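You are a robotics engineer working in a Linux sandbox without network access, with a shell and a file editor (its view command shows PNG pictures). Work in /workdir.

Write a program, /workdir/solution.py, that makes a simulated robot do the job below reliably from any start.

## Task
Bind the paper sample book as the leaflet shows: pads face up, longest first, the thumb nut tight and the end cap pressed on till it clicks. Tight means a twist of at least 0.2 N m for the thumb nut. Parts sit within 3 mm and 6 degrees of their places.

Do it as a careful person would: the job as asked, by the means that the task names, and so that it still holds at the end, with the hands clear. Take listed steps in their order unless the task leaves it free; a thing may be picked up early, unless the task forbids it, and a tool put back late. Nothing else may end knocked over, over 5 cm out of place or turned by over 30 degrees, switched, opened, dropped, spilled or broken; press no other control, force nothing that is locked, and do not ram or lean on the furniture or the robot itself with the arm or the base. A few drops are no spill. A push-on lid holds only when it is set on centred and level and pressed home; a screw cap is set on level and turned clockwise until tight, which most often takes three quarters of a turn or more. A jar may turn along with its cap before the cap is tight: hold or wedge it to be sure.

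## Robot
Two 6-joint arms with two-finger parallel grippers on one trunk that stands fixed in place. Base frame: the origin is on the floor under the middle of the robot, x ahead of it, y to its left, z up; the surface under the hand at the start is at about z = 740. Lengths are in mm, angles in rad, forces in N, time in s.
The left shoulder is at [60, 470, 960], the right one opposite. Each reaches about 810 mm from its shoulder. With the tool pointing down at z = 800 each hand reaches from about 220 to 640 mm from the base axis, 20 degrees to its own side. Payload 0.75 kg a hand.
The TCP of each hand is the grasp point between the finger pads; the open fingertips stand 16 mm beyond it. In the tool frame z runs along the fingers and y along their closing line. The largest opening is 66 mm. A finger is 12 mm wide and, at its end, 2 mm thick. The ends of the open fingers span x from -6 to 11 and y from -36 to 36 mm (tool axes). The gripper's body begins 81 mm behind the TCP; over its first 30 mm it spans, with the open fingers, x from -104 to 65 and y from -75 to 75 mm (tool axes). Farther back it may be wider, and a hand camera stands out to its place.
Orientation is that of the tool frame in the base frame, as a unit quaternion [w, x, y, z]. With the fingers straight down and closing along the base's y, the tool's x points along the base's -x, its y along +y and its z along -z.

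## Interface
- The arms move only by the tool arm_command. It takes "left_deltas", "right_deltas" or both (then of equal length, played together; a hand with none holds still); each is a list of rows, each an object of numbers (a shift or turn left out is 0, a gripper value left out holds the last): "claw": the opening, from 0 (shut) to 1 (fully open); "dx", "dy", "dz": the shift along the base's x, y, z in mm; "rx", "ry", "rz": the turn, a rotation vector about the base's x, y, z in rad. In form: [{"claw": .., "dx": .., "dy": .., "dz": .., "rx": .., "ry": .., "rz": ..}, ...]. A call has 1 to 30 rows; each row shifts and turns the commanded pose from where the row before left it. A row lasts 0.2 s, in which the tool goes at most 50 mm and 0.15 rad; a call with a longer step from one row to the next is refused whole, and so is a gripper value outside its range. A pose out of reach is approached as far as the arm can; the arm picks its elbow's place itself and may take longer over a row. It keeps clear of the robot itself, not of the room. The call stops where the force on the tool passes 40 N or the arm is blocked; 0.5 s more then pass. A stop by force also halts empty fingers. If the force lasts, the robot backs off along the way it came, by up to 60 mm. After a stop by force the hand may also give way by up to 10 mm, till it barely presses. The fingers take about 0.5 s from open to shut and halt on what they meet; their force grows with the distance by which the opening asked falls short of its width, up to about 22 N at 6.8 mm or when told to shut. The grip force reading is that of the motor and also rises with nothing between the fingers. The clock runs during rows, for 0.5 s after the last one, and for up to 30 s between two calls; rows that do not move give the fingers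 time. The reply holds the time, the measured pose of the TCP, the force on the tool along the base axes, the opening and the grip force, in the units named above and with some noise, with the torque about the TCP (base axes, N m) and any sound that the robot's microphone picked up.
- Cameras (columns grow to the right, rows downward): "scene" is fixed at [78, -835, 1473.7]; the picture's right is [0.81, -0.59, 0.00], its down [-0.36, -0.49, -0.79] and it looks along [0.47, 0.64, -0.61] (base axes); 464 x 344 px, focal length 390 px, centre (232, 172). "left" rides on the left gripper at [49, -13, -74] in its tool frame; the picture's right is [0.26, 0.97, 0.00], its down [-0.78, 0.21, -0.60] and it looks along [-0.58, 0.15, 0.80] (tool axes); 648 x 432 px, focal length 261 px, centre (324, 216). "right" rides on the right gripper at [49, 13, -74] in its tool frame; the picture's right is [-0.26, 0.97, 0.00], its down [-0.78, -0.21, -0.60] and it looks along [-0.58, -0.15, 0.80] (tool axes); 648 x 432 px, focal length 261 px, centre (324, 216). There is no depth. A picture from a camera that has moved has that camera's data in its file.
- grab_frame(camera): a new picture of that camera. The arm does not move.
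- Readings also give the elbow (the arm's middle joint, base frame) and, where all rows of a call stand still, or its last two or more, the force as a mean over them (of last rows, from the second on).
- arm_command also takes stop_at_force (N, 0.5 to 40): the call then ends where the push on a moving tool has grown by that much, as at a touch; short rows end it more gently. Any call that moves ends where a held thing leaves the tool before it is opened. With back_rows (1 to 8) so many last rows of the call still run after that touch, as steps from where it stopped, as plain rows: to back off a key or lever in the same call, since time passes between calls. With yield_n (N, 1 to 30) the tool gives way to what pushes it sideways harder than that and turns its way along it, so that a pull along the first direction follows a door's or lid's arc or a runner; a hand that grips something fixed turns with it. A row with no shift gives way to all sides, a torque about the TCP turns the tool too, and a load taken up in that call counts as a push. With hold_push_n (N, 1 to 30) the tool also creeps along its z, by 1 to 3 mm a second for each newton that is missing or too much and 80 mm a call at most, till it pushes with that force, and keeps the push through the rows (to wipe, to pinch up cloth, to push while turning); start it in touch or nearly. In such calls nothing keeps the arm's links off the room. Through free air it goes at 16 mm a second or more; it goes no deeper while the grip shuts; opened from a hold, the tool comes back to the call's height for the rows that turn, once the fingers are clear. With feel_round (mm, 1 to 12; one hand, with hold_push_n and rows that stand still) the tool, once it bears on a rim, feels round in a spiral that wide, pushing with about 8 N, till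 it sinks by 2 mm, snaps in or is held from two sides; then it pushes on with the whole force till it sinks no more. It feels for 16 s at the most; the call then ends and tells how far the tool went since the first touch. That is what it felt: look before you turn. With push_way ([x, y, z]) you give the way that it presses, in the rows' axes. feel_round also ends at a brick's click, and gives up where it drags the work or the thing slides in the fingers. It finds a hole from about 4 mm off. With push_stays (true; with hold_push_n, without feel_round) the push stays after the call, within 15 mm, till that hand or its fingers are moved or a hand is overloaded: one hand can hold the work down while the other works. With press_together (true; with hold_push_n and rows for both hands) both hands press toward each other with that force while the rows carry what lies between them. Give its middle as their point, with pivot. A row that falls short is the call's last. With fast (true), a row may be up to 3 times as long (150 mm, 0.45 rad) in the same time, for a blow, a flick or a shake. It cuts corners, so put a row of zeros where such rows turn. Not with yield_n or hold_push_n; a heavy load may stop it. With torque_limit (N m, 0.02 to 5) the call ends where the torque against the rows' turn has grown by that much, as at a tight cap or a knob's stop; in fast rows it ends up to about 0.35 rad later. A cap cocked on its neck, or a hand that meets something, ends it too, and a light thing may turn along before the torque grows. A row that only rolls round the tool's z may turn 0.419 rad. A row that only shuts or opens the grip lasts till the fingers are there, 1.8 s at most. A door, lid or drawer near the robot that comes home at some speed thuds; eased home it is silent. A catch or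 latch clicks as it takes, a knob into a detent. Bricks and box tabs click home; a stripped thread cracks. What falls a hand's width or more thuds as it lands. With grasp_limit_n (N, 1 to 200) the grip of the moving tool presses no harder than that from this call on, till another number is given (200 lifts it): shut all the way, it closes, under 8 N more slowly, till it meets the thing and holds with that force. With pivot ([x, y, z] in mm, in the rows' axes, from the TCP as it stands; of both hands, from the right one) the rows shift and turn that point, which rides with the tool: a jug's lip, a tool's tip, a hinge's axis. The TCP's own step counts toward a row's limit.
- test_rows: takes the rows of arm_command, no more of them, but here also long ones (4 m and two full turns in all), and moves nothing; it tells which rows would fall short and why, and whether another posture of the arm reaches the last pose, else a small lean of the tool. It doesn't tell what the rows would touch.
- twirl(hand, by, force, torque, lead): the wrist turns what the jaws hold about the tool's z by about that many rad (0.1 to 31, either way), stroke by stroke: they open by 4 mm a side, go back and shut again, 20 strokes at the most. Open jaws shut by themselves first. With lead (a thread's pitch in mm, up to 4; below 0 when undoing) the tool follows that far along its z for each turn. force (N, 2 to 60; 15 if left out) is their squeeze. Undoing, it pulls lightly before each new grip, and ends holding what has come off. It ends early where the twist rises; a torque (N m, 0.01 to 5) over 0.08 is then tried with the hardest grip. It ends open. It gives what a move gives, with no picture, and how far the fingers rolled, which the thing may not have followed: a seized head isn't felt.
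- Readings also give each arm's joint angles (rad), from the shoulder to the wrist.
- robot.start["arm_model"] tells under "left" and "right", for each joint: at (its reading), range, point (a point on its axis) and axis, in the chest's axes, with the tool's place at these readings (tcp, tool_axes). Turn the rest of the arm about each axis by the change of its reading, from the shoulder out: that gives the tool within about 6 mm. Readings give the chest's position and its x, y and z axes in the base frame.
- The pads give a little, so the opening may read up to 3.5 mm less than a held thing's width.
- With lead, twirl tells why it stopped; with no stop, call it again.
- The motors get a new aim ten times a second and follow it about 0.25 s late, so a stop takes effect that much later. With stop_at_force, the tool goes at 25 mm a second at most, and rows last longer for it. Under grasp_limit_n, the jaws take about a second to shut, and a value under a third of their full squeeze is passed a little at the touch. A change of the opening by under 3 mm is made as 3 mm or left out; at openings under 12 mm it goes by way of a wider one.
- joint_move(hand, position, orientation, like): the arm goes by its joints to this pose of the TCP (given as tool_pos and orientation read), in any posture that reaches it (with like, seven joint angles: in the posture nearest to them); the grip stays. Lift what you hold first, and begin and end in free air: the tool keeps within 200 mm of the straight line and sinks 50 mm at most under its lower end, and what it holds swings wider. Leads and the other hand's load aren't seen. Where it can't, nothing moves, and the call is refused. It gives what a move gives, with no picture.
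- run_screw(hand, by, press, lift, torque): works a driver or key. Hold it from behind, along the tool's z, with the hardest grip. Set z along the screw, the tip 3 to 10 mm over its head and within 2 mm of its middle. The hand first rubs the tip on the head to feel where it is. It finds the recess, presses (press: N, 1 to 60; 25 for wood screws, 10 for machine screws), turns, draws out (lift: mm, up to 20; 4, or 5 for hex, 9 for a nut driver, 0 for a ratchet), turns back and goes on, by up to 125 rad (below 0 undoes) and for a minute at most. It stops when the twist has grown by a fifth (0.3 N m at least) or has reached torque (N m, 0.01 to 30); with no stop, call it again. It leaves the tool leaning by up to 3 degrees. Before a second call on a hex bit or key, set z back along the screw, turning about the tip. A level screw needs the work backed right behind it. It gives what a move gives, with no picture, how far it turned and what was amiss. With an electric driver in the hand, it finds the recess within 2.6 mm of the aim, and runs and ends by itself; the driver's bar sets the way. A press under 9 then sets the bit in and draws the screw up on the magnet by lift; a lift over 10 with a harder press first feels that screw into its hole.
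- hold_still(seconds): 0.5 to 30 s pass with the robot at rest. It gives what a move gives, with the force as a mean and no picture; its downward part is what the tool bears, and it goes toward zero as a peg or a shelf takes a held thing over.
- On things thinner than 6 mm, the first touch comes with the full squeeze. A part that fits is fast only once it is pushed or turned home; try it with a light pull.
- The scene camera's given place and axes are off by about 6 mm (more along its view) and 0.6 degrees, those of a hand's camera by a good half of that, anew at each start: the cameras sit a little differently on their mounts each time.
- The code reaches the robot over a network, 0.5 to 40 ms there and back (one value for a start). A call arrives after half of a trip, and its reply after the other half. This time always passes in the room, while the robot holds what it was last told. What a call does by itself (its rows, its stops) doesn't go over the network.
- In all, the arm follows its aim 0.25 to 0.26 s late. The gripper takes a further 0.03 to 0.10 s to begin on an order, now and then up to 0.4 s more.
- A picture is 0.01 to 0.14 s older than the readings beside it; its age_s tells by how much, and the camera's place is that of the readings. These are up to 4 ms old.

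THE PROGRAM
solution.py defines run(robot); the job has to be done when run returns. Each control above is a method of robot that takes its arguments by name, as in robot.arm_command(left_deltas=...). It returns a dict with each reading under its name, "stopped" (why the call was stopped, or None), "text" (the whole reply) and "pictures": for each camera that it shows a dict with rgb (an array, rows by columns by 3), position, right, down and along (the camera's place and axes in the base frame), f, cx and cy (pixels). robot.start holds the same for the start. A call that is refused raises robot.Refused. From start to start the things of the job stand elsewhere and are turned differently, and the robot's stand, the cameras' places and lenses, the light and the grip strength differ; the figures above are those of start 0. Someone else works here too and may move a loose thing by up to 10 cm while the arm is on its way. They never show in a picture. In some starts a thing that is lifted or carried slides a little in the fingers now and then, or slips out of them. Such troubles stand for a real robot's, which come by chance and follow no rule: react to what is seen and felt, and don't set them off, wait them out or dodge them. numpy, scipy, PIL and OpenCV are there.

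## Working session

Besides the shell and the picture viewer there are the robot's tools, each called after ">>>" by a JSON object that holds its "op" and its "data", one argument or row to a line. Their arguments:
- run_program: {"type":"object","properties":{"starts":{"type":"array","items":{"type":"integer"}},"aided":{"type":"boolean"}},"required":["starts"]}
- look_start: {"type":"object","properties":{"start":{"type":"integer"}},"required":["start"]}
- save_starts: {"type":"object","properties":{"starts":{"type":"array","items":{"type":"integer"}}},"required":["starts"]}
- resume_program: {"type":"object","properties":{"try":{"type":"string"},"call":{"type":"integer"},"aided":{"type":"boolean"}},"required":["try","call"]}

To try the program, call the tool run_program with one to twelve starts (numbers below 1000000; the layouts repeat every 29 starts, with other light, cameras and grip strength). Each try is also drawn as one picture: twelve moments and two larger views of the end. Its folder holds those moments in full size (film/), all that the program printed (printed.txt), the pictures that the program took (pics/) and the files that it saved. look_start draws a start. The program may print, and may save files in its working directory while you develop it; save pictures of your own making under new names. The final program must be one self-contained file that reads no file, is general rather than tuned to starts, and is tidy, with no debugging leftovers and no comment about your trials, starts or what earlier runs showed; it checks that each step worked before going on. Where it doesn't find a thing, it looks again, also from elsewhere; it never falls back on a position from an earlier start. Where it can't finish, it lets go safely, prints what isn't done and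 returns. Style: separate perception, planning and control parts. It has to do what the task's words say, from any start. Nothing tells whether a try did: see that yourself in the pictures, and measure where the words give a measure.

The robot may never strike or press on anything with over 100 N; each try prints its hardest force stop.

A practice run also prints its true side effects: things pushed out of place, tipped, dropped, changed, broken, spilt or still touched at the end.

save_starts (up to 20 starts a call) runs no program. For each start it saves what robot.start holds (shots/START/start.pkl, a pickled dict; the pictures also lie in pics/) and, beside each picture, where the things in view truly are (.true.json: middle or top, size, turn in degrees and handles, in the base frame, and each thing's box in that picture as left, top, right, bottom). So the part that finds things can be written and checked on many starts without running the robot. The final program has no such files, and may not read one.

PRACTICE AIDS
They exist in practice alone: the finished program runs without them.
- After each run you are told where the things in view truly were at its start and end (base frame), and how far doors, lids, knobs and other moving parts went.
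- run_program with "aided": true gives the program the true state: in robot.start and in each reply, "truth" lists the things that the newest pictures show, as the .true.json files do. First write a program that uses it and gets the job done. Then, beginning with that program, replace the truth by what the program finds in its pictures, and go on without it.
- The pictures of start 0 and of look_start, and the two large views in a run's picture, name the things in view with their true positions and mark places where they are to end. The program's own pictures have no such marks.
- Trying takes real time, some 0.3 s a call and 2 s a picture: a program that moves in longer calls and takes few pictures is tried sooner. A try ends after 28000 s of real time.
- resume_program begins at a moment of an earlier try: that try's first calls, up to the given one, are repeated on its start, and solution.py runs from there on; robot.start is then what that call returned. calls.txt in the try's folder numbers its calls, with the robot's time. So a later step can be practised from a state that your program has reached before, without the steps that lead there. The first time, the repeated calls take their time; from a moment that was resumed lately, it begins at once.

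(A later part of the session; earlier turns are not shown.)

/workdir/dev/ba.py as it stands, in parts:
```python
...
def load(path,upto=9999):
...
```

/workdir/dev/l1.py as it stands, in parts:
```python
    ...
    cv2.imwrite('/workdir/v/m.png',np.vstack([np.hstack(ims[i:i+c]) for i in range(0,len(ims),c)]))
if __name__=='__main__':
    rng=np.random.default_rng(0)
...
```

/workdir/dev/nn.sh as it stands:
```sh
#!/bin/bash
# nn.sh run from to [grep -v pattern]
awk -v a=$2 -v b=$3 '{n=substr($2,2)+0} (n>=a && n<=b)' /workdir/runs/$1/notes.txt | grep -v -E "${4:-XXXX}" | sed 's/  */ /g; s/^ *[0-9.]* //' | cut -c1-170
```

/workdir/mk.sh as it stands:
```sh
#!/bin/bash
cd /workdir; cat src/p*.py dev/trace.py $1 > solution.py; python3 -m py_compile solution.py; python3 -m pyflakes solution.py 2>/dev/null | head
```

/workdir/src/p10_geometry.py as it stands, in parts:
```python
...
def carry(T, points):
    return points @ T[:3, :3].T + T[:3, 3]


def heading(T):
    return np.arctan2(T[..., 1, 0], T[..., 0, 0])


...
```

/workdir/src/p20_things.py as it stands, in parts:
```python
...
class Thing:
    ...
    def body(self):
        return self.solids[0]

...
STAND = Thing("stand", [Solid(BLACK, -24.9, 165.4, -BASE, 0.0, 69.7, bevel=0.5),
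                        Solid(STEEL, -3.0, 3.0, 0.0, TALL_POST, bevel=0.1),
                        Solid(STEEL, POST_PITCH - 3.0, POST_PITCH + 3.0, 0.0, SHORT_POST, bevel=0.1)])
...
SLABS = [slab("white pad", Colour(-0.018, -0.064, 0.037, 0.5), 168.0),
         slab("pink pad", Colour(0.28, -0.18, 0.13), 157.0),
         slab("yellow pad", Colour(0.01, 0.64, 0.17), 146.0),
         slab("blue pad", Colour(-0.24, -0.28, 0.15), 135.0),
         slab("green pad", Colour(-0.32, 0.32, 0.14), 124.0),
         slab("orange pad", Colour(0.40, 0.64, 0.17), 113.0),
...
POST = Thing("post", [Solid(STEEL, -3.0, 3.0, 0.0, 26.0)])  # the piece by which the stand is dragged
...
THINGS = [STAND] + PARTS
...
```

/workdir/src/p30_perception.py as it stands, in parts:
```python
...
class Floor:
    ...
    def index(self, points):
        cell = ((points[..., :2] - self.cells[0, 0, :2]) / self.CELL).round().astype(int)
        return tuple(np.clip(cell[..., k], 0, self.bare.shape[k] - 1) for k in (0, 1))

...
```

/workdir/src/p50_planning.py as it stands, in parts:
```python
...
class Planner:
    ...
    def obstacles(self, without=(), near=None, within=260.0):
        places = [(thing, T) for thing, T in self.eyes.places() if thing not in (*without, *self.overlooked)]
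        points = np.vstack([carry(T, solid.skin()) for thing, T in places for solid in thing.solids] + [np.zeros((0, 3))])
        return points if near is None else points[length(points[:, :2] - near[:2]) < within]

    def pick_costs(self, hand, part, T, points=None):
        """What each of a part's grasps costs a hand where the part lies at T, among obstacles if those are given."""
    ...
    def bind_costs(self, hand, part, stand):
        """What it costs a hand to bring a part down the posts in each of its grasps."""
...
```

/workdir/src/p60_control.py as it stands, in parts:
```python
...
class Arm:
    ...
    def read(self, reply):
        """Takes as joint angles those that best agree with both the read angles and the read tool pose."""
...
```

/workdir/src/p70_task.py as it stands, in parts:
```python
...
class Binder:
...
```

```bash
cd /workdir; cat src/p30_perception.py
```

```text
# =============================================================================
# Perception: pictures of the hand cameras, and things fitted to their edges.
# =============================================================================

# Silhouette of a finger in the tool frame (y counts outward from the jaw's face):
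# start, end, outward direction and number of samples of each straight piece.
FINGER_OUTLINE = [((7.65, 2.2, 15.8), (16.6, 21.0, -28.0), (1.0, 0.0, 0.0), 24),
                  ((6.5, 0.08, 15.5), (0.0, -0.07, 15.2), (0.0, -1.0, 0.2), 6),
                  ((-2.2, 0.08, 14.5), (-22.2, 5.65, -40.56), (-1.0, 0.0, 0.0), 24)]
FINGERTIP = np.array([2.5, 0.0, 15.5])
OVEREXPOSED = 251.0
EDGE_NOISE = 0.7  # px, with room for errors that neighbouring samples share
OUTLINE, FOOT, CREASE, HOLE = range(4)


@dataclass
class Edges:
    """Samples of a thing's edges in its own frame."""
    points: np.ndarray
    tangents: np.ndarray
    outward: np.ndarray
    kinds: np.ndarray
    solids: np.ndarray
    weights: np.ndarray

    @staticmethod
    def joined(pieces):
        def column(k, shape):
            return np.concatenate([np.broadcast_to(p[k], (len(p[0]),) + shape) for p in pieces])
        return Edges(*(column(k, (3,) if k < 3 else ()) for k in range(6)))

    @property
    def outline(self):
        return (self.kinds <= FOOT) & ((self.solids == 0) | (self.solids == LOAD))

    def only(self, which):
        return Edges(*(column[which] for column in vars(self).values()))


def edges_of(thing, eye, focal):
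    """The edges that a thing shows to an eye, which is given in the thing's frame."""
    pieces = []
    for k, solid in enumerate(thing.solids):
        normals, tangents = solid.normals, np.cross(UP, solid.normals)
        beside = solid.low[2] < eye[2] < solid.high[2]
        for z, way in ((solid.high[2], UP), (solid.low[2], -UP)):
            if k > 0 and (solid.middle - thing.body.middle) @ way < 0.0:
                continue  # this end is joined to the body
            rim = solid.rim + z * UP
            facing = ((eye - rim) * normals).sum(axis=1)
            side_pixels = (solid.high[2] - solid.low[2]) * facing * focal / ((eye - rim) ** 2).sum(axis=1)
            far, near, wide = facing <= 0, facing > 0, (side_pixels > 3.5) & (solid.bevel == 0.0)
            shown = (eye[2] - z) * way[2] > 0.0
            if way[2] > 0.0:
                inner = ((eye - rim) * (normals + UP)).sum(axis=1) * facing > 0.0  # which edge of the bevel stands out
                rim -= solid.bevel * np.where(inner[:, None], normals, UP)
            if shown:
                pieces += [(rim[far], tangents[far], normals[far], OUTLINE, k, solid.weights[far]),
                           (rim[wide], tangents[wide], normals[wide], CREASE, k, 0.5 * solid.weights[wide])]
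            else:
                kind, trust = (OUTLINE, 1.0) if beside else (FOOT, 0.2)
                pieces.append((rim[near], tangents[near], way, kind, k, trust * solid.weights[near]))
        if solid.round:
            heights = np.arange(solid.low[2] + 1.5, solid.high[2] - solid.bevel, 2.5)
            for sign in (1.0, -1.0):
                side = sign * unit(np.cross(UP, eye - solid.middle))
                flank = solid.middle * [1, 1, 0] + solid.high[1] * side + heights[:, None] * UP
                pieces.append((flank, UP, side, OUTLINE, k, min(1.0, 15.0 / len(flank))))
    ring = circle(16)
    pieces += [(thing.bore * ring + mouth, np.cross(UP, ring), -ring, HOLE, 0, 1.0) for mouth in thing.mouths(eye)]
    edges = Edges.joined(pieces)
    lettering = thing.labelled & (edges.points[:, 0] > thing.body.high[0] - 1.0) & (edges.kinds == CREASE)
    return edges.only(~lettering & ((edges.solids == 0) | ~thing.body.hides(eye, edges.points)))


def finger_edges(opening):
    pieces = []
    for mirror in (np.array([1.0, 1.0, 1.0]), np.array([1.0, -1.0, 1.0])):
        for start, end, outward, count in FINGER_OUTLINE:
            points = np.linspace(start, end, count + 4)[2:-2] + [0.0, opening / 2, 0.0]
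            pieces.append((points * mirror, unit(np.subtract(end, start)) * mirror, outward * mirror, OUTLINE, 0, 1.0))
    return Edges.joined(pieces)


class View:
    """What a hand camera at a given pose can see."""

    def __init__(self, shot, camera):
        self.camera = camera
        self.focal = shot["f"]
        self.centre = np.array([shot["cx"], shot["cy"]]) - 0.5
        self.clear = np.zeros(shot["rgb"].shape[:2], np.uint8)
        self.clear[4:-4, 4:-4] = 1

    @property
    def eye(self):
        return self.camera[:3, 3]

    def project(self, points):
        seen = carry(inverse(self.camera), points)
        return self.focal * seen[..., :2] / np.maximum(seen[..., 2:], 1.0) + self.centre

    def cast(self, pixels, z):
        """Where the pixels' rays meet the level z."""
        rays = np.c_[(pixels - self.centre) / self.focal, np.ones(len(pixels))] @ self.camera[:3, :3].T
        return self.eye + rays * ((z - self.eye[2]) / np.minimum(rays[:, 2:], -0.02))

    def mask_fingers(self, tool, opening):
        (tip, top, _, _), _, (corner, bottom, _, _) = FINGER_OUTLINE
        outline = np.array([np.add(top, 0.55 * np.subtract(top, tip)), tip, corner, bottom]) + [0.0, opening / 2, 0.0]
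        hidden = np.zeros_like(self.clear)
        for mirror in (1.0, -1.0):
            pixels = self.project(carry(tool, outline * [1.0, mirror, 1.0]))
            beyond = [pixels[-1] + [0, 500], pixels[0] + [0, 900]]
            cv2.fillPoly(hidden, [np.vstack([pixels, beyond]).round().astype(np.int32)], 1)
        self.clear &= 1 - cv2.dilate(hidden, np.ones((7, 7), np.uint8))

    def shows(self, points, others=()):
        """Which points are in the picture and not behind the fingers or other (thing, pose) pairs."""
        pixels = np.clip(self.project(points).round(), 0, np.array(self.clear.shape[::-1]) - 1).astype(int)
        shown = self.clear[pixels[:, 1], pixels[:, 0]] > 0
        for thing, T in others:
            own = inverse(T)
            for solid in thing.solids:
                shown &= ~solid.hides(carry(own, self.eye), carry(own, points))
        return shown

    def edges(self, thing, T, screens):
        """The edges of a thing at T that are in view, and their share of its outline."""
        edges = edges_of(thing, carry(inverse(T), self.eye), self.focal)
        shown = self.shows(carry(T, edges.points), screens(T))
        return edges.only(shown), shown[edges.outline].sum() / max(1, edges.outline.sum())

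    def normals(self, edges, T):
        """The edges' pixels, and the outward normals there."""
        at = self.project(carry(T, edges.points))
        across = unit(self.project(carry(T, edges.points + 0.2 * edges.tangents)) - at)[:, ::-1] * [1.0, -1.0]
        outward = self.project(carry(T, edges.points + 0.2 * edges.outward)) - at
        return at, across * np.sign((outward * across).sum(axis=1))[:, None]

    def sensitivity(self, points, normals, T):
        """How far edge points move along their normals in the picture as the pose T is nudged."""
        seen = carry(inverse(self.camera), points)
        depth = np.maximum(seen[:, 2:], 1.0)
        slopes = np.c_[normals, -(normals * seen[:, :2]).sum(axis=1, keepdims=True) / depth] * self.focal / depth
        slopes = slopes @ self.camera[:3, :3].T
        return np.c_[slopes, np.cross(points - T[:3, 3], slopes)]

    def doubt(self, thing, T, screens):
        """How poorly this view would place a level thing at T, or the stand's tall post's tip, in mm."""
        edges, share = self.edges(thing, T, screens)
        centre = T @ shift(z=TALL_POST * thing.is_stand)
        J = self.sensitivity(carry(T, edges.points), self.normals(edges, T)[1], centre)
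        weights = edges.weights * np.where(edges.solids > 0, 0.3, 1.0) / EDGE_NOISE ** 2
        prior = np.diag(np.array([10.0, 10.0, 2.0, 0.015, 0.015, 0.001 if thing.body.round else 0.1]) ** -2.0)
        spread = np.diag(np.linalg.inv(J.T @ (J * weights[:, None]) + prior))
        return np.sqrt(spread[:2].sum() + 0.1 * spread[2] + 30.0 ** 2 * spread[5]) + 0.5 * (1.0 - share) ** 2


class Picture(View):
    """A hand camera's picture, scaled so that the bare table reads 1 in each channel."""

    def __init__(self, shot, camera, white):
        super().__init__(shot, camera)
        self.raw = cv2.GaussianBlur(shot["rgb"].astype(np.float32), (0, 0), 0.6)
        self.bleached = (self.raw.max(axis=2) > OVEREXPOSED) & (self.raw.min(axis=2) < OVEREXPOSED)
        self.scale(white)

    def scale(self, white):
        """Scales by the table's raw colour; an overexposed channel is taken to be no darker than the others."""
        self.white, image = white, self.raw / white
        self.image = np.where(self.raw > OVEREXPOSED, image.max(axis=2, keepdims=True), image)

    def balance(self):
        """Scales the picture by the table's colour in it, where enough of that shows; gives that colour."""
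        pixels = np.argwhere(self.clear[::4, ::4])[:, ::-1] * 4
        spots = self.cast(pixels, TABLE)[:, :2]
        pixels = pixels[((spots > WORK_AREA[0] + 50) & (spots < WORK_AREA[1] - 130)).all(axis=1)]
        if self.eye[2] > TABLE + 260.0 and len(pixels) > 1500:
            colours = self.raw[pixels[:, 1], pixels[:, 0]]
            light, sound = colours.mean(axis=1), colours.max(axis=1) < OVEREXPOSED
            table = np.median(colours[light > 0.7 * np.percentile(light, 90)], axis=0)
            if table.max() > OVEREXPOSED and sound.sum() > 50:  # then only its shaded places tell its hue
                hue = np.median(colours[sound & (light >= np.percentile(light[sound], 85))], axis=0)
                table = hue * (table / hue).max()
            self.scale(table)
        return self.white

    def colours(self, pixels):
        grid = pixels.reshape(len(pixels), -1, 2).astype(np.float32)
        found = cv2.remap(self.image, grid, None, cv2.INTER_LINEAR, borderMode=cv2.BORDER_REPLICATE)
        return found.reshape(pixels.shape[:-1] + (3,))

    def fill(self, colour, pixels):
        """The share of some pixels that may well have a colour."""
        columns, rows = pixels.round().astype(int).T
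        return colour.likeness(self.colours(pixels), 0.027 + 0.06 * self.bleached[rows, columns]).mean()

    def trace(self, edges, colours, T, reach):
        """Looks across each edge for a change of colour: normals, places along them, and which were found."""
        at, across = self.normals(edges, T)
        steps = np.arange(-reach - 2.5, reach + 2.51, 0.5)
        line = at[:, None] + steps[:, None] * across[:, None]
        along = across[:, ::-1] * [1.0, -1.0] * np.where(edges.kinds == HOLE, 0.3, 1.0)[:, None]
        profile = sum(self.colours(line + k * along[:, None]) for k in (-1, 0, 1)) / 3
        like = np.zeros(profile.shape[:2])
        for k, colour in enumerate(colours):
            like[edges.solids == k] = colour.likeness(profile[edges.solids == k])
        change = length(profile[:, 2:] - profile[:, :-2])
        before, peak, after = change[:, 2:-4], change[:, 3:-3], change[:, 4:-2]
        inside, outside = like[:, :-8], like[:, 8:] * (edges.kinds <= FOOT)[:, None]
        steps = steps[4:-4]
        merit = (np.minimum(peak, 0.15) * ((peak >= before) & (peak > after)) * (0.05 + inside) * (1.0 - 0.7 * outside)
                 * np.exp(-0.5 * (steps / reach) ** 2))
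        best = np.arange(len(at)), merit.argmax(axis=1)
        bend = np.minimum((before - 2 * peak + after)[best], -1e-6)
        offsets = steps[best[1]] + np.clip(0.25 * (before - after)[best] / bend, -0.25, 0.25)
        return across, (at * across).sum(axis=1) + offsets, (merit[best] > 0.004) & (peak[best] > 0.02)

    def align(self, edges_at, colours, guess, prior, reaches, ragged=0.0):
        """Moves a pose, of which a guess and its information are given, till its edges lie on the picture's."""
        T = guess
        for reach in reaches:
            edges = edges_at(T)
            if len(edges.points) < 8:
                return None
            normals, places, found = self.trace(edges, colours, T, reach)
            for scale in np.maximum(0.35 + ragged, reach * np.array([0.4, 0.25, 0.15, 0.1])):
                points = carry(T, edges.points)
                misses = places - (self.project(points) * normals).sum(axis=1)
                J = self.sensitivity(points, normals, T)
                weights = found * edges.weights / (1.0 + (misses / scale) ** 2) / max(EDGE_NOISE, 2 * scale) ** 2
                information = J.T @ (J * weights[:, None])
                pull = J.T @ (weights * misses)
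                step = np.linalg.solve(information + prior, pull - prior @ difference(T, guess))
                T = nudged(T, step)
        matched = found & (np.abs(misses) < np.where((edges.kinds == FOOT) | (edges.solids == LOAD), 1.9, 0.9) + ragged)
        return Sighting(T, information, pull - information @ step, edges, matched)

    def fit(self, thing, guess, spread, screens, axes=np.eye(3)):
        """Fits a thing within a spread, in the given axes, of a guess; screens gives what may hide it at a pose."""
        slack = 1.5 * min(12.0, max(spread[:3])) + 0.4 * max(spread[3:]) * thing.size[0] * (not thing.body.round)
        scale = self.focal / length(guess[:3, 3] - self.eye)
        reach, ragged = np.clip(slack * scale, 3.0, 18.0), thing.body.knurl * scale
        reaches = [r for r in (reach, reach / 2, reach / 4) if r >= 3.0] + [2.0 + ragged] * 2
        colours = [solid.colour for solid in thing.solids]
        root = np.kron(np.eye(2), axes) / spread
        sighting = self.align(lambda T: self.edges(thing, T, screens)[0], colours, guess, root @ root.T, reaches, ragged)
        return sighting and self.judge(thing, sighting, screens)

    def judge(self, thing, sighting, screens):
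        """Rates a fit by its outline, its colour, and its holes or posts."""
        body, edges, T = thing.body, sighting.edges, sighting.pose
        others, eye = screens(T), carry(inverse(T), self.eye)
        face = carry(T, thing.face(eye))
        face = face[np.all([self.shows(face + 2.5 * way, others) for way in circle(4)], axis=0)]
        if edges.outline.sum() < 8 or len(face) < 3 * (not thing.is_stand):
            return None
        fill = self.fill(body.colour, self.project(face)) if len(face) > 2 else 1.0
        rim = edges.only(edges.outline & (edges.solids == 0))
        around = carry(T, rim.points) + 5.0 * self.normals(rim, T)[1] @ self.camera[:3, :2].T
        around = around[self.shows(around, others)]
        sighting.spill = body.colour.likeness(self.colours(self.project(around))).mean() if len(around) > 2 else 0.0
        sighting.share = self.edges(thing, T, screens)[1]
        matched, ends = sighting.matched[edges.outline], np.abs(edges.tangents[edges.outline, 1]) > 0.5
        sides = [matched[side].mean() for side in (ends, ~ends) if side.sum() >= 6 and not body.round]
        sighting.score = (matched.mean() + min(sides, default=matched.mean())) / 2 * min(1.0, fill / 0.8)
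        marks = [sighting.matched[edges.solids > 0].mean()] if thing.is_stand and (edges.solids > 0).sum() >= 10 else []
        for mouth in thing.mouths(eye):
            spots = carry(T, np.vstack([1.5 * circle(4), 6.0 * circle(8)]) + mouth)
            if self.shows(spots[:4], others).all():
                colours = np.log(self.colours(self.project(spots)) + 0.03)
                marks.append(min(1.0, np.median(length(colours[:4] - np.median(colours[4:], axis=0))) / 0.6))
        sighting.marks = (sighting.score * (1.0 - sighting.spill)) ** 3 if thing.blind else min(marks, default=0.5 * body.round)
        sighting.side = self.side_check(thing, T, others) if thing.emblem else 0
        return sighting

    def side_check(self, thing, T, others):
        """Whether the face in view is the one that a thing at T shows: 1 if so, -1 if not, 0 if that can't be told."""
        emblem, body = thing.emblem, thing.body
        steep = unit(carry(inverse(T), self.eye) - body.middle)[2]
        rows = carry(T, emblem.rows + (body.high if steep > 0.0 else body.low)[2] * UP)
        rows = rows[self.shows(rows.reshape(-1, 3), others).reshape(len(rows), -1).all(axis=1)]
        if abs(steep) < 0.55 or len(rows) < len(emblem.rows) / 2:
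            return 0
        light = np.log(self.colours(self.project(rows)).mean(axis=-1) + 0.03).mean(axis=-1)
        marked = np.abs(light @ [1.0, -2.0, 1.0]).max() > emblem.least
        return 1 if marked == ((steep > 0.0) == emblem.on_top) else -1

    def facing(self, thing, sighting, screens):
        """The sighting, turned over if it is of a lettered part that shows its other face."""
        if sighting and thing.labelled and sighting.score > 0.55 and sighting.side < 0:
            return self.fit(thing, thing.turned_over(sighting.pose), [8.0] * 3 + [0.1] * 3, screens)
        return sighting

    def guesses(self, thing, body, purity):
        """Rough poses for a thing, from the patches that have the colour of one of its solids."""
        size = body.high - body.low
        z = TABLE + BASE if thing.is_stand else TABLE if body.round else (TABLE + REST) / 2
        mask = ((body.colour.likeness(cv2.blur(self.image, (3, 3)), 0.05 * self.bleached) > purity) & self.clear).astype(np.uint8)
        mask = cv2.morphologyEx(mask, cv2.MORPH_OPEN, np.ones((3, 3), np.uint8))
        for contour in cv2.findContours(mask, cv2.RETR_EXTERNAL, cv2.CHAIN_APPROX_NONE)[0]:
            spots = self.cast(contour[:, 0], z + body.low[2] + 0.7 * size[2])[:, :2].astype(np.float32)
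            centre, sides, angle = cv2.minAreaRect(spots)
            filled = cv2.contourArea(cv2.convexHull(spots)) / size[:2].prod()
            if not (0.22 < filled < 2.5 and (WORK_AREA[0] < centre).all() and (centre < WORK_AREA[1]).all()):
                continue
            for quarter in range(1 if body.round else 4):
                slack = size[:2] - (sides[::-1] if quarter % 2 else sides)
                if (slack < -10.0 - 0.25 * size[:2] - body.round * size[2]).any():
                    continue
                middle = level(*centre, z, np.radians(angle) + quarter * np.pi / 2)
                for dx, dy in product(*([0.0] if gap < 12.0 else [-gap / 2, gap / 2] for gap in slack)):
                    yield middle @ shift(dx - body.middle[0], dy)

    def search(self, thing, screens, share, fallen):
        """The best sure sighting of a thing, with that share of it in view, anywhere in the picture."""
        stances = thing.stances() if fallen else [np.eye(4)]
        spread = [14.0, 14.0, 20.0] + [0.2 if fallen or thing is PLATE else 0.05] * 2 + [0.08]
        if fallen and thing.body.round:
            spread = [6.0, 6.0, 8.0, 0.02, 0.02, 0.2]
        for purity, body in product((0.5, 0.9, 0.2), thing.solids[:1] + thing.solids[LOAD:]):
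            sure = []
            for guess in (place @ stance for place in self.guesses(thing, body, purity) for stance in stances):
                if self.edges(thing, guess, screens)[1] > share - 0.15:
                    sighting = self.facing(thing, self.fit(thing, guess, spread, screens), screens)
                    if sighting and sighting.sure and sighting.share > share and abs(sighting.pose[2, 3] - guess[2, 3]) < 45.0:
                        sure.append(sighting)
            if sure:
                return max(sure, key=lambda sighting: sighting.merit)
        return None

    def rails(self):
        """Points on the wooden rests in the picture."""
        wood = cv2.erode(((WOOD.likeness(cv2.blur(self.image, (3, 3))) > 0.5) & self.clear).astype(np.uint8), None)
        spots = self.cast(np.argwhere(wood[::2, ::2])[:, ::-1] * 2, REST - 1.0)
        return np.unique(np.round(spots / 3.0) * 3.0, axis=0) * [1, 1, 0] + REST * UP

    def fit_fingers(self, tool, opening):
        edges = finger_edges(opening)
        return self.align(lambda T: edges.only(self.shows(carry(T, edges.points))), [BLACK], tool,
                          np.diag(np.repeat([3.0, 0.006], 3) ** -2.0), (45, 30, 15, 8, 4, 2, 2))


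@dataclass
class Sighting:
    pose: np.ndarray
    information: np.ndarray  # what the edges alone tell about the pose
    pull: np.ndarray  # which way they would move it still
    edges: Edges
    matched: np.ndarray
    share: float = 0.0  # of its outline that is in view
    score: float = 0.0  # for its outline and its colour
    spill: float = 0.0  # how much of its colour there is outside it
    marks: float = 0.0  # for its holes or posts
    side: int = 0  # for which way up it is

    @property
    def merit(self):
        merit = self.score * (0.3 + 0.7 * self.marks) * (1.0 - self.spill) * (0.5 + 0.5 * self.matched.mean())
        return merit if self.side >= 0 else 0.4 * merit

    @property
    def fair(self):
        """Good enough for a thing that was expected there."""
        return self.score > 0.55 and self.share > 0.12

    @property
    def sure(self):
        return self.score * (1.0 - self.spill) > 0.55 and self.share > 0.3 and self.marks > 0.45


class Floor:
    """A map of where the table has been seen bare."""

    CELL = 4.0

    def __init__(self):
        xs, ys = (np.arange(a - 60.0, b, self.CELL) for a, b in WORK_AREA.T)
        self.cells = np.stack(np.broadcast_arrays(xs[:, None], ys[None], TABLE), axis=-1)
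        self.bare = np.zeros(self.cells.shape[:2], np.uint8)
        self.seen_from = np.full(self.bare.shape, 620.0)

    def note(self, picture):
        distance = length(self.cells - picture.eye)
        better = picture.shows(self.cells.reshape(-1, 3)).reshape(distance.shape) & (distance < self.seen_from)
        self.bare[better] = BARE.likeness(picture.colours(picture.project(self.cells)))[better] > 0.4
        self.seen_from[better] = distance[better]

    def index(self, points):
        cell = ((points[..., :2] - self.cells[0, 0, :2]) / self.CELL).round().astype(int)
        return tuple(np.clip(cell[..., k], 0, self.bare.shape[k] - 1) for k in (0, 1))

    def room(self, points, obstacles):
        """Distance from each point to the nearest place that is not bare or holds an obstacle."""
        free = cv2.medianBlur(self.bare, 3)
        free[self.index(obstacles)] = 0
        return self.CELL * cv2.distanceTransform(free, cv2.DIST_L2, 5)[self.index(points)]
```

```bash
cd /workdir; cat dev/lib.py | head -60; ls runs/040_start61/ ; grep -h "on_stand" runs/040_start*/notes.txt | grep -v -E "thumb|clamp" | awk '{print $NF}' | sort | uniq -c; cat src/p45_eyes.py
```

```text
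import glob,pickle,json,sys,time
for _f in sorted(glob.glob(__import__('os').environ.get('SRC','/workdir/src')+'/p*.py')): exec(compile(open(_f).read(),_f,'exec'))
np.set_printoptions(precision=2,suppress=True,linewidth=170)
def qT(r,h):
    q=r[h+'_orientation'];return pose(Rotation.from_quat([q[1],q[2],q[3],q[0]]).as_matrix(),r[h+'_tool_pos'])
def camT(p): return from_axes([p['right'],p['down'],p['along']],p['position'])
def start(s): return pickle.load(open(f'/workdir/shots/{s}/start.pkl','rb'))
def true_poses(things):
    out={}
    for t in things:
        for th in THINGS:
            if (t['name'].split()[0]==th.name.split()[0] and t['name'].split()[-1]==th.name.split()[-1]) or (th is STAND and 'stand' in t['name']):
                T=level(*t['centre'],np.radians(t['yaw']))@shift(-th.body.middle[0]);T[2,3]=t['foot_top_z'][0]-th.body.low[2];out[th]=T
    return out
def truth_at(s):
    return true_poses([t for c in('scene','left','right') for t in json.load(open(f'/workdir/shots/{s}/pics/000_{c}.true.json'))['things']])
def draw(pic,sights,scale=2,mask=True):
    im=np.clip(pic.image*170,0,255).astype(np.uint8)
    if mask: im[pic.clear==0,2]=np.maximum(im[pic.clear==0,2],80)
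    im=cv2.resize(im,None,fx=scale,fy=scale,interpolation=cv2.INTER_CUBIC)[:,:,::-1].copy()
    for f in sights:
        if f is None: continue
        for u,m in zip(pic.project(carry(f.pose,f.edges.points)),f.matched):
            cv2.circle(im,tuple(np.round((u+.5)*scale-.5).astype(int).tolist()),1,(0,255,0) if m else (0,0,255),-1)
    return im
def sheet(ims,cols,out='/workdir/v/m.png'):
    ims=list(ims)
    while len(ims)%cols: ims.append(ims[0]*0)
    cv2.imwrite(out,np.vstack([np.hstack(ims[i:i+cols]) for i in range(0,len(ims),cols)]))
calls.txt
cp_white.pkl
film
film.png
log.pkl
moves.pkl
notes.txt
pics
printed.txt
seen.pkl
solution.py
      4 -1
      1 0
     49 1


class Eyes:
    """Takes pictures and keeps the world up to date: loose things, held parts and bound ones."""

    def __init__(self, robot, world, arms):
        self.robot, self.world, self.arms = robot, world, arms
        self.bound = {}  # part: its pose on the stand
        self.floor = Floor()
        self.rails = np.zeros((0, 3))  # points on the rests near the part in work
        self.shots, self.whites = {}, {}
        for hand, arm in arms.items():
            shot = self.shots[hand] = robot.start["pictures"][hand]
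            white = np.percentile(shot["rgb"][:150], 70, axis=(0, 1)).astype(np.float32)
            picture = Picture(shot, from_axes([shot["right"], shot["down"], shot["along"]], shot["position"]), white)
            self.whites[hand] = [picture.balance()]
            world.mounts[hand] = inverse(picture.fit_fingers(arm.tool(), arm.opening).pose) @ picture.camera

    def places(self):
        """All known (thing, pose) pairs."""
        poses = dict(self.world.poses)
        if STAND in poses:
            poses.update({part: poses[STAND] @ T for part, T in self.bound.items()})
        poses.update({arm.held: arm.tool() @ arm.grip for arm in self.arms.values() if arm.held})
        return list(poses.items())

    def look_of(self, thing):
        slabs = [part for part in self.bound if part in SLABS]
        return loaded_stand(slabs[-1]) if thing is STAND and slabs else thing

    def screens(self, thing, arm, tool=None):
        """Gives, for a pose of the thing, the things that may hide it from this arm's camera."""
        fixed = [(arm.held, (arm.tool() if tool is None else tool) @ arm.grip)] if arm.held not in (None, thing) else []
        if thing is STAND:
            return lambda T: fixed + [(part, T @ seat) for part, seat in self.bound.items()]
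        fixed += [(other, T) for other, T in self.places() if other is not thing and (other is STAND or other in self.bound)]
        return lambda T: fixed

    def view(self, arm):
        view = View(self.shots[arm.hand], arm.tool() @ self.world.mounts[arm.hand])
        view.mask_fingers(arm.tool(), arm.opening)
        return view

    def picture(self, arm):
        hand = arm.hand
        arm.come_to_rest()
        shot = self.robot.grab_frame(camera=hand)["pictures"][hand]
        self.world.moved(hand, arm.q)
        picture = Picture(shot, self.world.camera(hand), np.median(self.whites[hand], axis=0))
        picture.mask_fingers(arm.tool(), arm.opening)
        if not arm.held:
            self.whites[hand].append(picture.balance())
        return picture

    def expected(self, arm, picture, thing):
        """A fit of a thing near where it is thought to be."""
        look, screens = self.look_of(thing), self.screens(thing, arm)
        spread = np.minimum(self.world.spread(arm.hand, thing) + np.repeat([2.0, 0.01], 3), np.repeat([12.0, 0.15], 3))
        return picture.facing(look, picture.fit(look, self.world.poses[thing], spread, screens), screens)

    def accept(self, arm, picture, thing, sighting):
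        self.world.observe(arm.hand, thing, sighting)
        picture.camera = self.world.camera(arm.hand)

    def locate(self, arm, picture, thing, strict=False):
        """Looks for a loose thing, first where it was and then, if it should show there, in the whole picture."""
        look, sighting, fallen = self.look_of(thing), None, thing in self.world.fallen
        if thing in self.world.poses:
            if picture.shows(carry(self.world.poses[thing], thing.body.rim)).mean() < (0.6 if strict else 0.1):
                return False
            sighting = self.expected(arm, picture, thing)
        if fallen or not (sighting and (sighting.sure or sighting.score > 0.85)):
            elsewhere = picture.search(look, self.screens(thing, arm), 0.72 if strict and look is thing else 0.3, fallen)
            if elsewhere and thing is STAND and thing in self.world.poses:
                turned = abs(wrap(heading(elsewhere.pose) - heading(self.world.poses[thing])))
                elsewhere = elsewhere if turned < 2.4 else None  # else its ends are mixed up
            if elsewhere and not (sighting and sighting.merit > elsewhere.merit - 0.03):
                sighting = elsewhere
        if not (sighting and (sighting.sure if strict else sighting.fair)):
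            return False
        self.accept(arm, picture, thing, sighting)
        return True

    def survey(self, arm, picture, things):
        for thing in things:
            if thing not in self.bound and all(thing is not other.held for other in self.arms.values()):
                self.locate(arm, picture, thing, strict=True)

    def confirm(self, arm, picture, thing):
        """Takes in a thing where it shows about where it was; tells whether it does."""
        sighting = self.expected(arm, picture, thing)
        seen = bool(sighting and sighting.share > 0.06 and sighting.score > 0.75 - 0.15 * sighting.marks)
        if seen:
            self.accept(arm, picture, thing, sighting)
        return seen

    def follow_stand(self, arm, picture, pushed=(0.0, 0.0)):
        """Takes in where the stand has got to, which a part on its post may have pushed, as far as it shows."""
        far = length(pushed)
        if far > 1.5:
            self.world.poses[STAND] = self.world.poses[STAND] @ shift(*pushed)
        self.world.loosen(STAND, [0.7, 0.7, 0.0, 0.0, 0.0, 0.01 + far / 100.0])
        self.confirm(arm, picture, STAND)

    def measure_grip(self, arm, picture):
        """Finds how the held part sits in the fingers; only a clearly better fit shows that it has slid or turned."""
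        part, tool = arm.held, arm.tool()
        pivot = tool @ shift(*FINGERTIP)
        kept, slid = [0.3] * 3 + [0.005] * 3, [2.5, 0.8, 2.5, 0.015, 0.02 if part.body.round else 0.06, 0.015]
        trials = [(np.zeros(3), kept), (np.zeros(3), slid)]
        if not part.body.round:
            trials += [((0.0, pitch, 0.0), slid) for pitch in (0.2, -0.2, 0.45, -0.45, 0.75, -0.75, 1.1, -1.1)]
            trials += [(yaw * arm.grip[:3, 2], [2.5, 1.5, 2.5, 0.04, 0.06, 0.04]) for yaw in (0.06, -0.06, 0.14, -0.14)]
        best = None
        for turn, spread in trials:
            guess = pivot @ pose(rotation(turn)) @ inverse(pivot) @ tool @ arm.grip
            sighting = picture.fit(part, guess, spread, self.screens(part, arm), tool[:3, :3])
            if sighting and (not best or sighting.score > best.score + 0.08 and sighting.merit > best.merit):
                best = sighting
            if best and best.score > (0.92 if spread is kept else 0.8):
                break
        if best and best.fair:
            arm.grip = inverse(tool) @ best.pose
        return bool(best and best.fair)

    def on_stand(self, arm, picture, part, guess, spread):
        """A sighting of a part near a guess, if there is one; both are in the stand's frame."""
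        stand = self.world.poses[STAND]
        sighting = picture.fit(part, stand @ guess, spread, self.screens(part, arm))
        return replace(sighting, pose=inverse(stand) @ sighting.pose) if sighting and sighting.score > 0.45 else None
```

View /workdir/runs/040_start61/film.png

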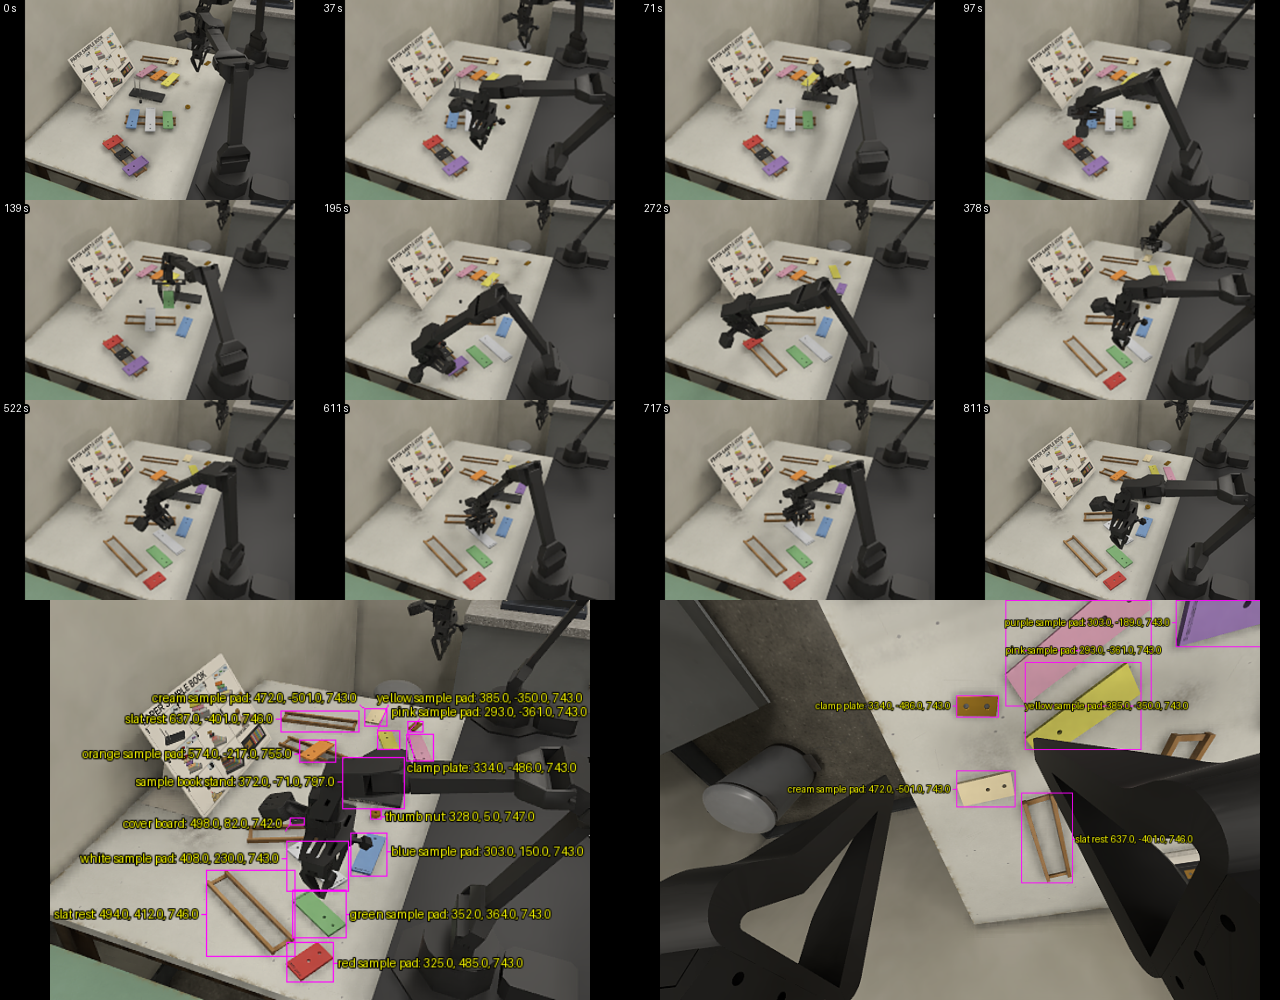

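```bash
cd /workdir/dev; cat > d61.py <<'EOF'
exec(open('lib.py').read())
src=open('trace.py').read()
import io as _io,pickle as _pickle,zlib
class _U(_pickle.Unpickler):
    def persistent_load(s,i): return None if i in('R','P') else globals()[i[1:]] if i[0]=='C' else {t.name:t for t in THINGS+[POST]}[i[1:]]
    def find_class(s,m,n): return globals()[n] if n in('World','Arm','Eyes','Chain','Floor','Route','Grasp') else super().find_class(m,n)
def restore(path):
    B=Binder.__new__(Binder);vars(B).update(_U(_io.BytesIO(zlib.decompress(open(path,'rb').read()))).load());B.planner=Planner(B.world,B.eyes);return B
if __name__=='__main__':
    B=restore('/workdir/runs/040_start61/cp_white.pkl');P=B.planner;W=B.world;part=SLABS[0]
    for t,T in W.poses.items(): print(t.name,T[:3,3],np.degrees(heading(T)))
    for h in B.arms: print(h,P.pick_costs(h,part,W.poses[part],P.obstacles([part])).min(),P.bind_costs(h,part,W.poses[STAND]).min())
    spots,costs=P.spots(part,W.poses[part]);print(len(spots),np.isfinite(costs).sum())
    for k in np.argsort(costs)[:10]: print(carry(spots[k],part.body.middle),np.degrees(heading(spots[k])),costs[k])
    free=cv2.medianBlur(B.eyes.floor.bare,3);free[B.eyes.floor.index(P.obstacles([part]))]=0
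    cv2.imwrite('/workdir/v/m.png',cv2.resize(free[::-1,::-1]*255,None,fx=2,fy=2,interpolation=0))
EOF
python3 d61.py; ./nn.sh 040_start58 402 405
```

```text
thumb nut [332.21   0.33 740.04] 21.347609366609415
end cap [580.78  43.79 740.03] 48.227287691918626
orange pad [ 591.24 -182.6   752.11] -106.74313769963774
stand [445.71 -68.88 753.99] -173.93095777230837
clamp plate [ 339.35 -478.23  740.01] -105.84801736957324
blue pad [307.27  91.7  740.  ] 89.69416650619445
green pad [316.68 383.58 740.  ] -30.365490441200645
white pad [368.43 253.01 740.  ] 149.87831234823636
purple pad [ 307.3  -157.04  740.01] -90.10711365574122
yellow pad [ 414.65 -408.69  740.  ] 116.95366373852704
cover board [509.17 113.82 740.01] -120.23142573117951
pink pad [ 267.56 -306.71  745.85] -65.12172668635147
red pad [318.39 458.12 740.  ] 59.921592957180884
cream pad [ 474.99 -475.05  748.18] -89.73295229857379
left 0.057884763751185786 inf
right inf 0.5349853349486129
13 0
[260.  336.  743.5] 119.99999999999999 inf
[308.  288.  743.5] 150.0 inf
[308.  288.  743.5] -30.00000000000003 inf
[332.  264.  743.5] 0.0 inf
[332.  264.  743.5] 180.0 inf
[332.  288.  743.5] -30.00000000000003 inf
[356.  264.  743.5] 0.0 inf
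[356.  264.  743.5] 180.0 inf
[380.  264.  743.5] 0.0 inf
[380.  264.  743.5] 180.0 inf
#402 < move R (433.2,-170.6,890.0 y79.7 s8.1) [-1.29 1.48 -2.15 0.2 0.38 0.09] [-0.90 -1.80 -8.10]
#402 > check_seat R green
#405 < observe r stand sh0.64 sc0.90 sp0.04 mk0.72 (433.8,-174.1,753.9 y79.6 s0.0)
#405 < on_stand green [ 0.55 0.04 30.67 0.2 -0.07 0.36] 0
#405 < check_seat True
#405 checkpoint orange
#405 > bind orange
#405 > approach R orange route[right c1.3 x6 lean0 turn-0 w48 ] True
#405 > inspect R orange (303.9,-199.0,756.1 y-59.8 s0.0)
```

```bash
cd /workdir/dev; ./nn.sh 040_start63 148 262 'observe|move|inspect' | head -50; echo; ./nn.sh 040_start63 830 935 'observe|move|inspect' | head -50
```

```text
#151 THROWN cover 2.00 2.00 truth [273. 23. 742. 1. 180.] seen [272.05 24.46 743.12 0.34 180. ]
#151 checkpoint white
#151 > bind white
#151 > free white []
#151 < pull pull[left (571.9,114.9,776.6 y144.7 s28.6) [-24. 0.49 0. ] None]
#154 < pull pull[left (571.9,114.4,776.6 y144.7 s28.6) [-23.99 0.51 -0. ] None]
#154 > pull L white pull[left (571.9,114.4,776.6 y144.7 s28.6) [-23.99 0.51 -0. ] None]
#160 > haul L (547.9,114.9,764.6 y144.7 s28.6)
#161 T white [572. 114. 755. -91. 0.] -> [558. 115. 755. -91. 0.]
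#162 T white [558. 115. 755. -91. 0.] -> [550. 115. 755. -92. 0.]
#168 > free white []
#168 < pull pull[left (550.9,113.6,776.6 y143.5 s22.9) [-8. 0.24 -0. ] None]
#171 < pull pull[left (551.1,113.8,776.5 y143.6 s22.9) [-8. 0.25 -0. ] None]
#171 > pull L white pull[left (551.1,113.8,776.5 y143.6 s22.9) [-8. 0.25 -0. ] None]
#177 > haul L (543.1,114.1,764.5 y143.6 s22.9)
#179 T white [550. 114. 755. -91. 0.] -> [543. 115. 755. -91. 0.]
#184 > free white []
#184 < pull pull[left (543.3,113.9,776.6 y143.1 s22.9) [-8. 0.19 -0. ] None]
#188 < pull pull[left (543.2,114.2,776.5 y143.1 s22.9) [-8. 0.19 -0. ] None]
#188 > pull L white pull[left (543.2,114.2,776.5 y143.1 s22.9) [-8. 0.19 -0. ] None]
#194 > haul L (535.2,114.4,764.5 y143.1 s22.9)
#196 T white [543. 114. 755. -91. 0.] -> [532. 115. 755. -91. 0.]
#201 > free white []
#201 < pull pull[left (533.2,114.2,776.6 y142.5 s22.9) [-8. 0.14 -0. ] None]
#204 < pull pull[left (533.1,114.4,776.5 y142.5 s22.9) [-8. 0.15 -0. ] None]
#204 > pull L white pull[left (533.1,114.4,776.5 y142.5 s22.9) [-8. 0.15 -0. ] None]
#210 > haul L (525.1,114.6,764.5 y142.5 s22.9)
#212 T white [533. 114. 755. -91. 0.] -> [525. 115. 755. -91. 0.]
#217 > free white []
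#217 < pull pull[left (527.1,113.1,776.4 y142.1 s17.2) [-8. 0.17 -0. ] None]
#220 < pull pull[left (526.9,113.2,776.4 y142.1 s17.2) [-8. 0.18 -0. ] None]
#220 > pull L white pull[left (526.9,113.2,776.4 y142.1 s17.2) [-8. 0.18 -0. ] None]
#225 > haul L (518.9,113.4,764.4 y142.1 s17.2)
#227 T white [525. 115. 755. -91. 0.] -> [519. 115. 755. -91. 0.]
#232 > free white []
#232 < pull pull[left (520.6,112.7,776.4 y141.7 s17.2) [-8. 0.14 -0. ] None]
#235 < pull pull[left (520.7,112.9,776.4 y141.7 s17.2) [-8. 0.15 -0. ] None]
#235 > pull L white pull[left (520.7,112.9,776.4 y141.7 s17.2) [-8. 0.15 -0. ] None]
#240 > haul L (512.7,113.1,764.4 y141.7 s17.2)
#242 T white [519. 114. 755. -91. 0.] -> [512. 115. 755. -91. 0.]
#248 > approach R white route[right c17.6 x150 lean-46 turn180 w48 (500.0,-386.0,740.0 y-90.0 s0.0)] True
#251 < approach route[right c15.6 x150 lean-46 turn180 w48 (500.0,-386.0,740.0 y-90.0 s0.0)]
#251 > pick R white x150 lean-46 turn180 w48
#255 T white [512. 115. 755. -91. 0.] -> [511. 117. 756. -92. 0.]
#255 < set_opening R 0.00 46.90
#256 T white [511. 117. 756. -92. 0.] -> [511. 114. 778. -92. 1.]
#257 grip True [-1.8 0.76 0.63 -0.15 0.32 -0.22] tip [142.77 -0.26 4.26]
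#257 < pick True
#257 > put_down R (500.0,-386.0,740.0 y-90.0 s0.0)
#258 T white [511. 114. 778. -92. 1.] -> [508. 113. 811. -92. 2.]

#833 < on_stand red [-0.25 0.1 56.89 -0.29 -0.06 0.62] 1
#833 < check_seat True
#833 checkpoint cover
#833 > bind cover
#833 > free cover []
#833 < pull pull[left (277.6,19.9,761.5 y145.0 s5.7) [ 0. 32. 0.] None]
#838 < pull pull[left (277.4,20.6,761.5 y145.0 s5.7) [ 0. 32. 0.] None]
#838 > pull L cover pull[left (277.4,20.6,761.5 y145.0 s5.7) [ 0. 32. 0.] None]
#843 > haul L (277.4,52.6,749.5 y145.0 s5.7)
#844 T cover [273. 23. 742. 0. 180.] -> [273. 44. 742. 1. 180.]
#845 T cover [273. 44. 742. 1. 180.] -> [273. 47. 742. 0. 180.]
#850 > free cover []
#850 < pull pull[left (277.5,45.1,761.5 y146.2 s5.7) [-6.93 4. 0. ] None]
#853 < pull pull[left (277.1,44.9,761.5 y146.2 s5.7) [-6.93 4. 0. ] None]
#853 > pull L cover pull[left (277.1,44.9,761.5 y146.2 s5.7) [-6.93 4. 0. ] None]
#858 > haul L (270.2,48.9,749.5 y146.2 s5.7)
#860 T cover [273. 47. 742. 0. 180.] -> [269. 49. 742. 1. 180.]
#865 > free cover []
#865 < pull pull[left (273.4,46.5,761.5 y145.9 s5.7) [-4. 6.93 0. ] None]
#868 < pull pull[left (273.3,46.5,761.5 y145.9 s5.7) [-4. 6.93 0. ] None]
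#868 > pull L cover pull[left (273.3,46.5,761.5 y145.9 s5.7) [-4. 6.93 0. ] None]
#872 > haul L (269.3,53.4,743.5 y145.9 s5.7)
#879 > free cover []
#879 < pull pull[left (273.7,45.4,761.5 y145.8 s5.7) [0. 8. 0.] None]
#882 < pull pull[left (273.6,45.6,761.5 y145.8 s5.7) [0. 8. 0.] None]
#882 > pull L cover pull[left (273.6,45.6,761.5 y145.8 s5.7) [0. 8. 0.] None]
#886 > haul L (273.6,53.6,737.5 y145.8 s5.7)
#893 > free cover []
#893 < pull pull[left (275.0,43.6,761.5 y145.9 s5.7) [0. 8. 0.] None]
#896 < pull pull[left (275.0,43.6,761.5 y145.9 s5.7) [0. 8. 0.] None]
#896 > pull L cover pull[left (275.0,43.6,761.5 y145.9 s5.7) [0. 8. 0.] None]
#900 > haul L (275.0,51.6,737.5 y145.9 s5.7)
#907 > free cover []
#907 < pull pull[left (275.7,42.9,761.5 y145.9 s5.7) [-8. 13.86 0. ] None]
#910 < pull pull[left (275.7,43.1,761.5 y145.9 s5.7) [-8. 13.86 0. ] None]
#910 > pull L cover pull[left (275.7,43.1,761.5 y145.9 s5.7) [-8. 13.86 0. ] None]
#916 > haul L (267.7,57.0,737.5 y145.9 s5.7)
#918 T cover [273. 43. 742. 0. 180.] -> [266. 53. 742. 0. 180.]
#923 > approach L cover route[left c20.2 x53 lean-34 turn180 w48 (293.0,46.1,756.6 y60.0 s68.8)] True
#931 < approach route[left c18.2 x53 lean-34 turn180 w48 (293.0,46.1,756.6 y60.0 s68.8)]
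#931 > pick L cover x53 lean-34 turn180 w48
#935 < set_opening L 0.00 46.90
```

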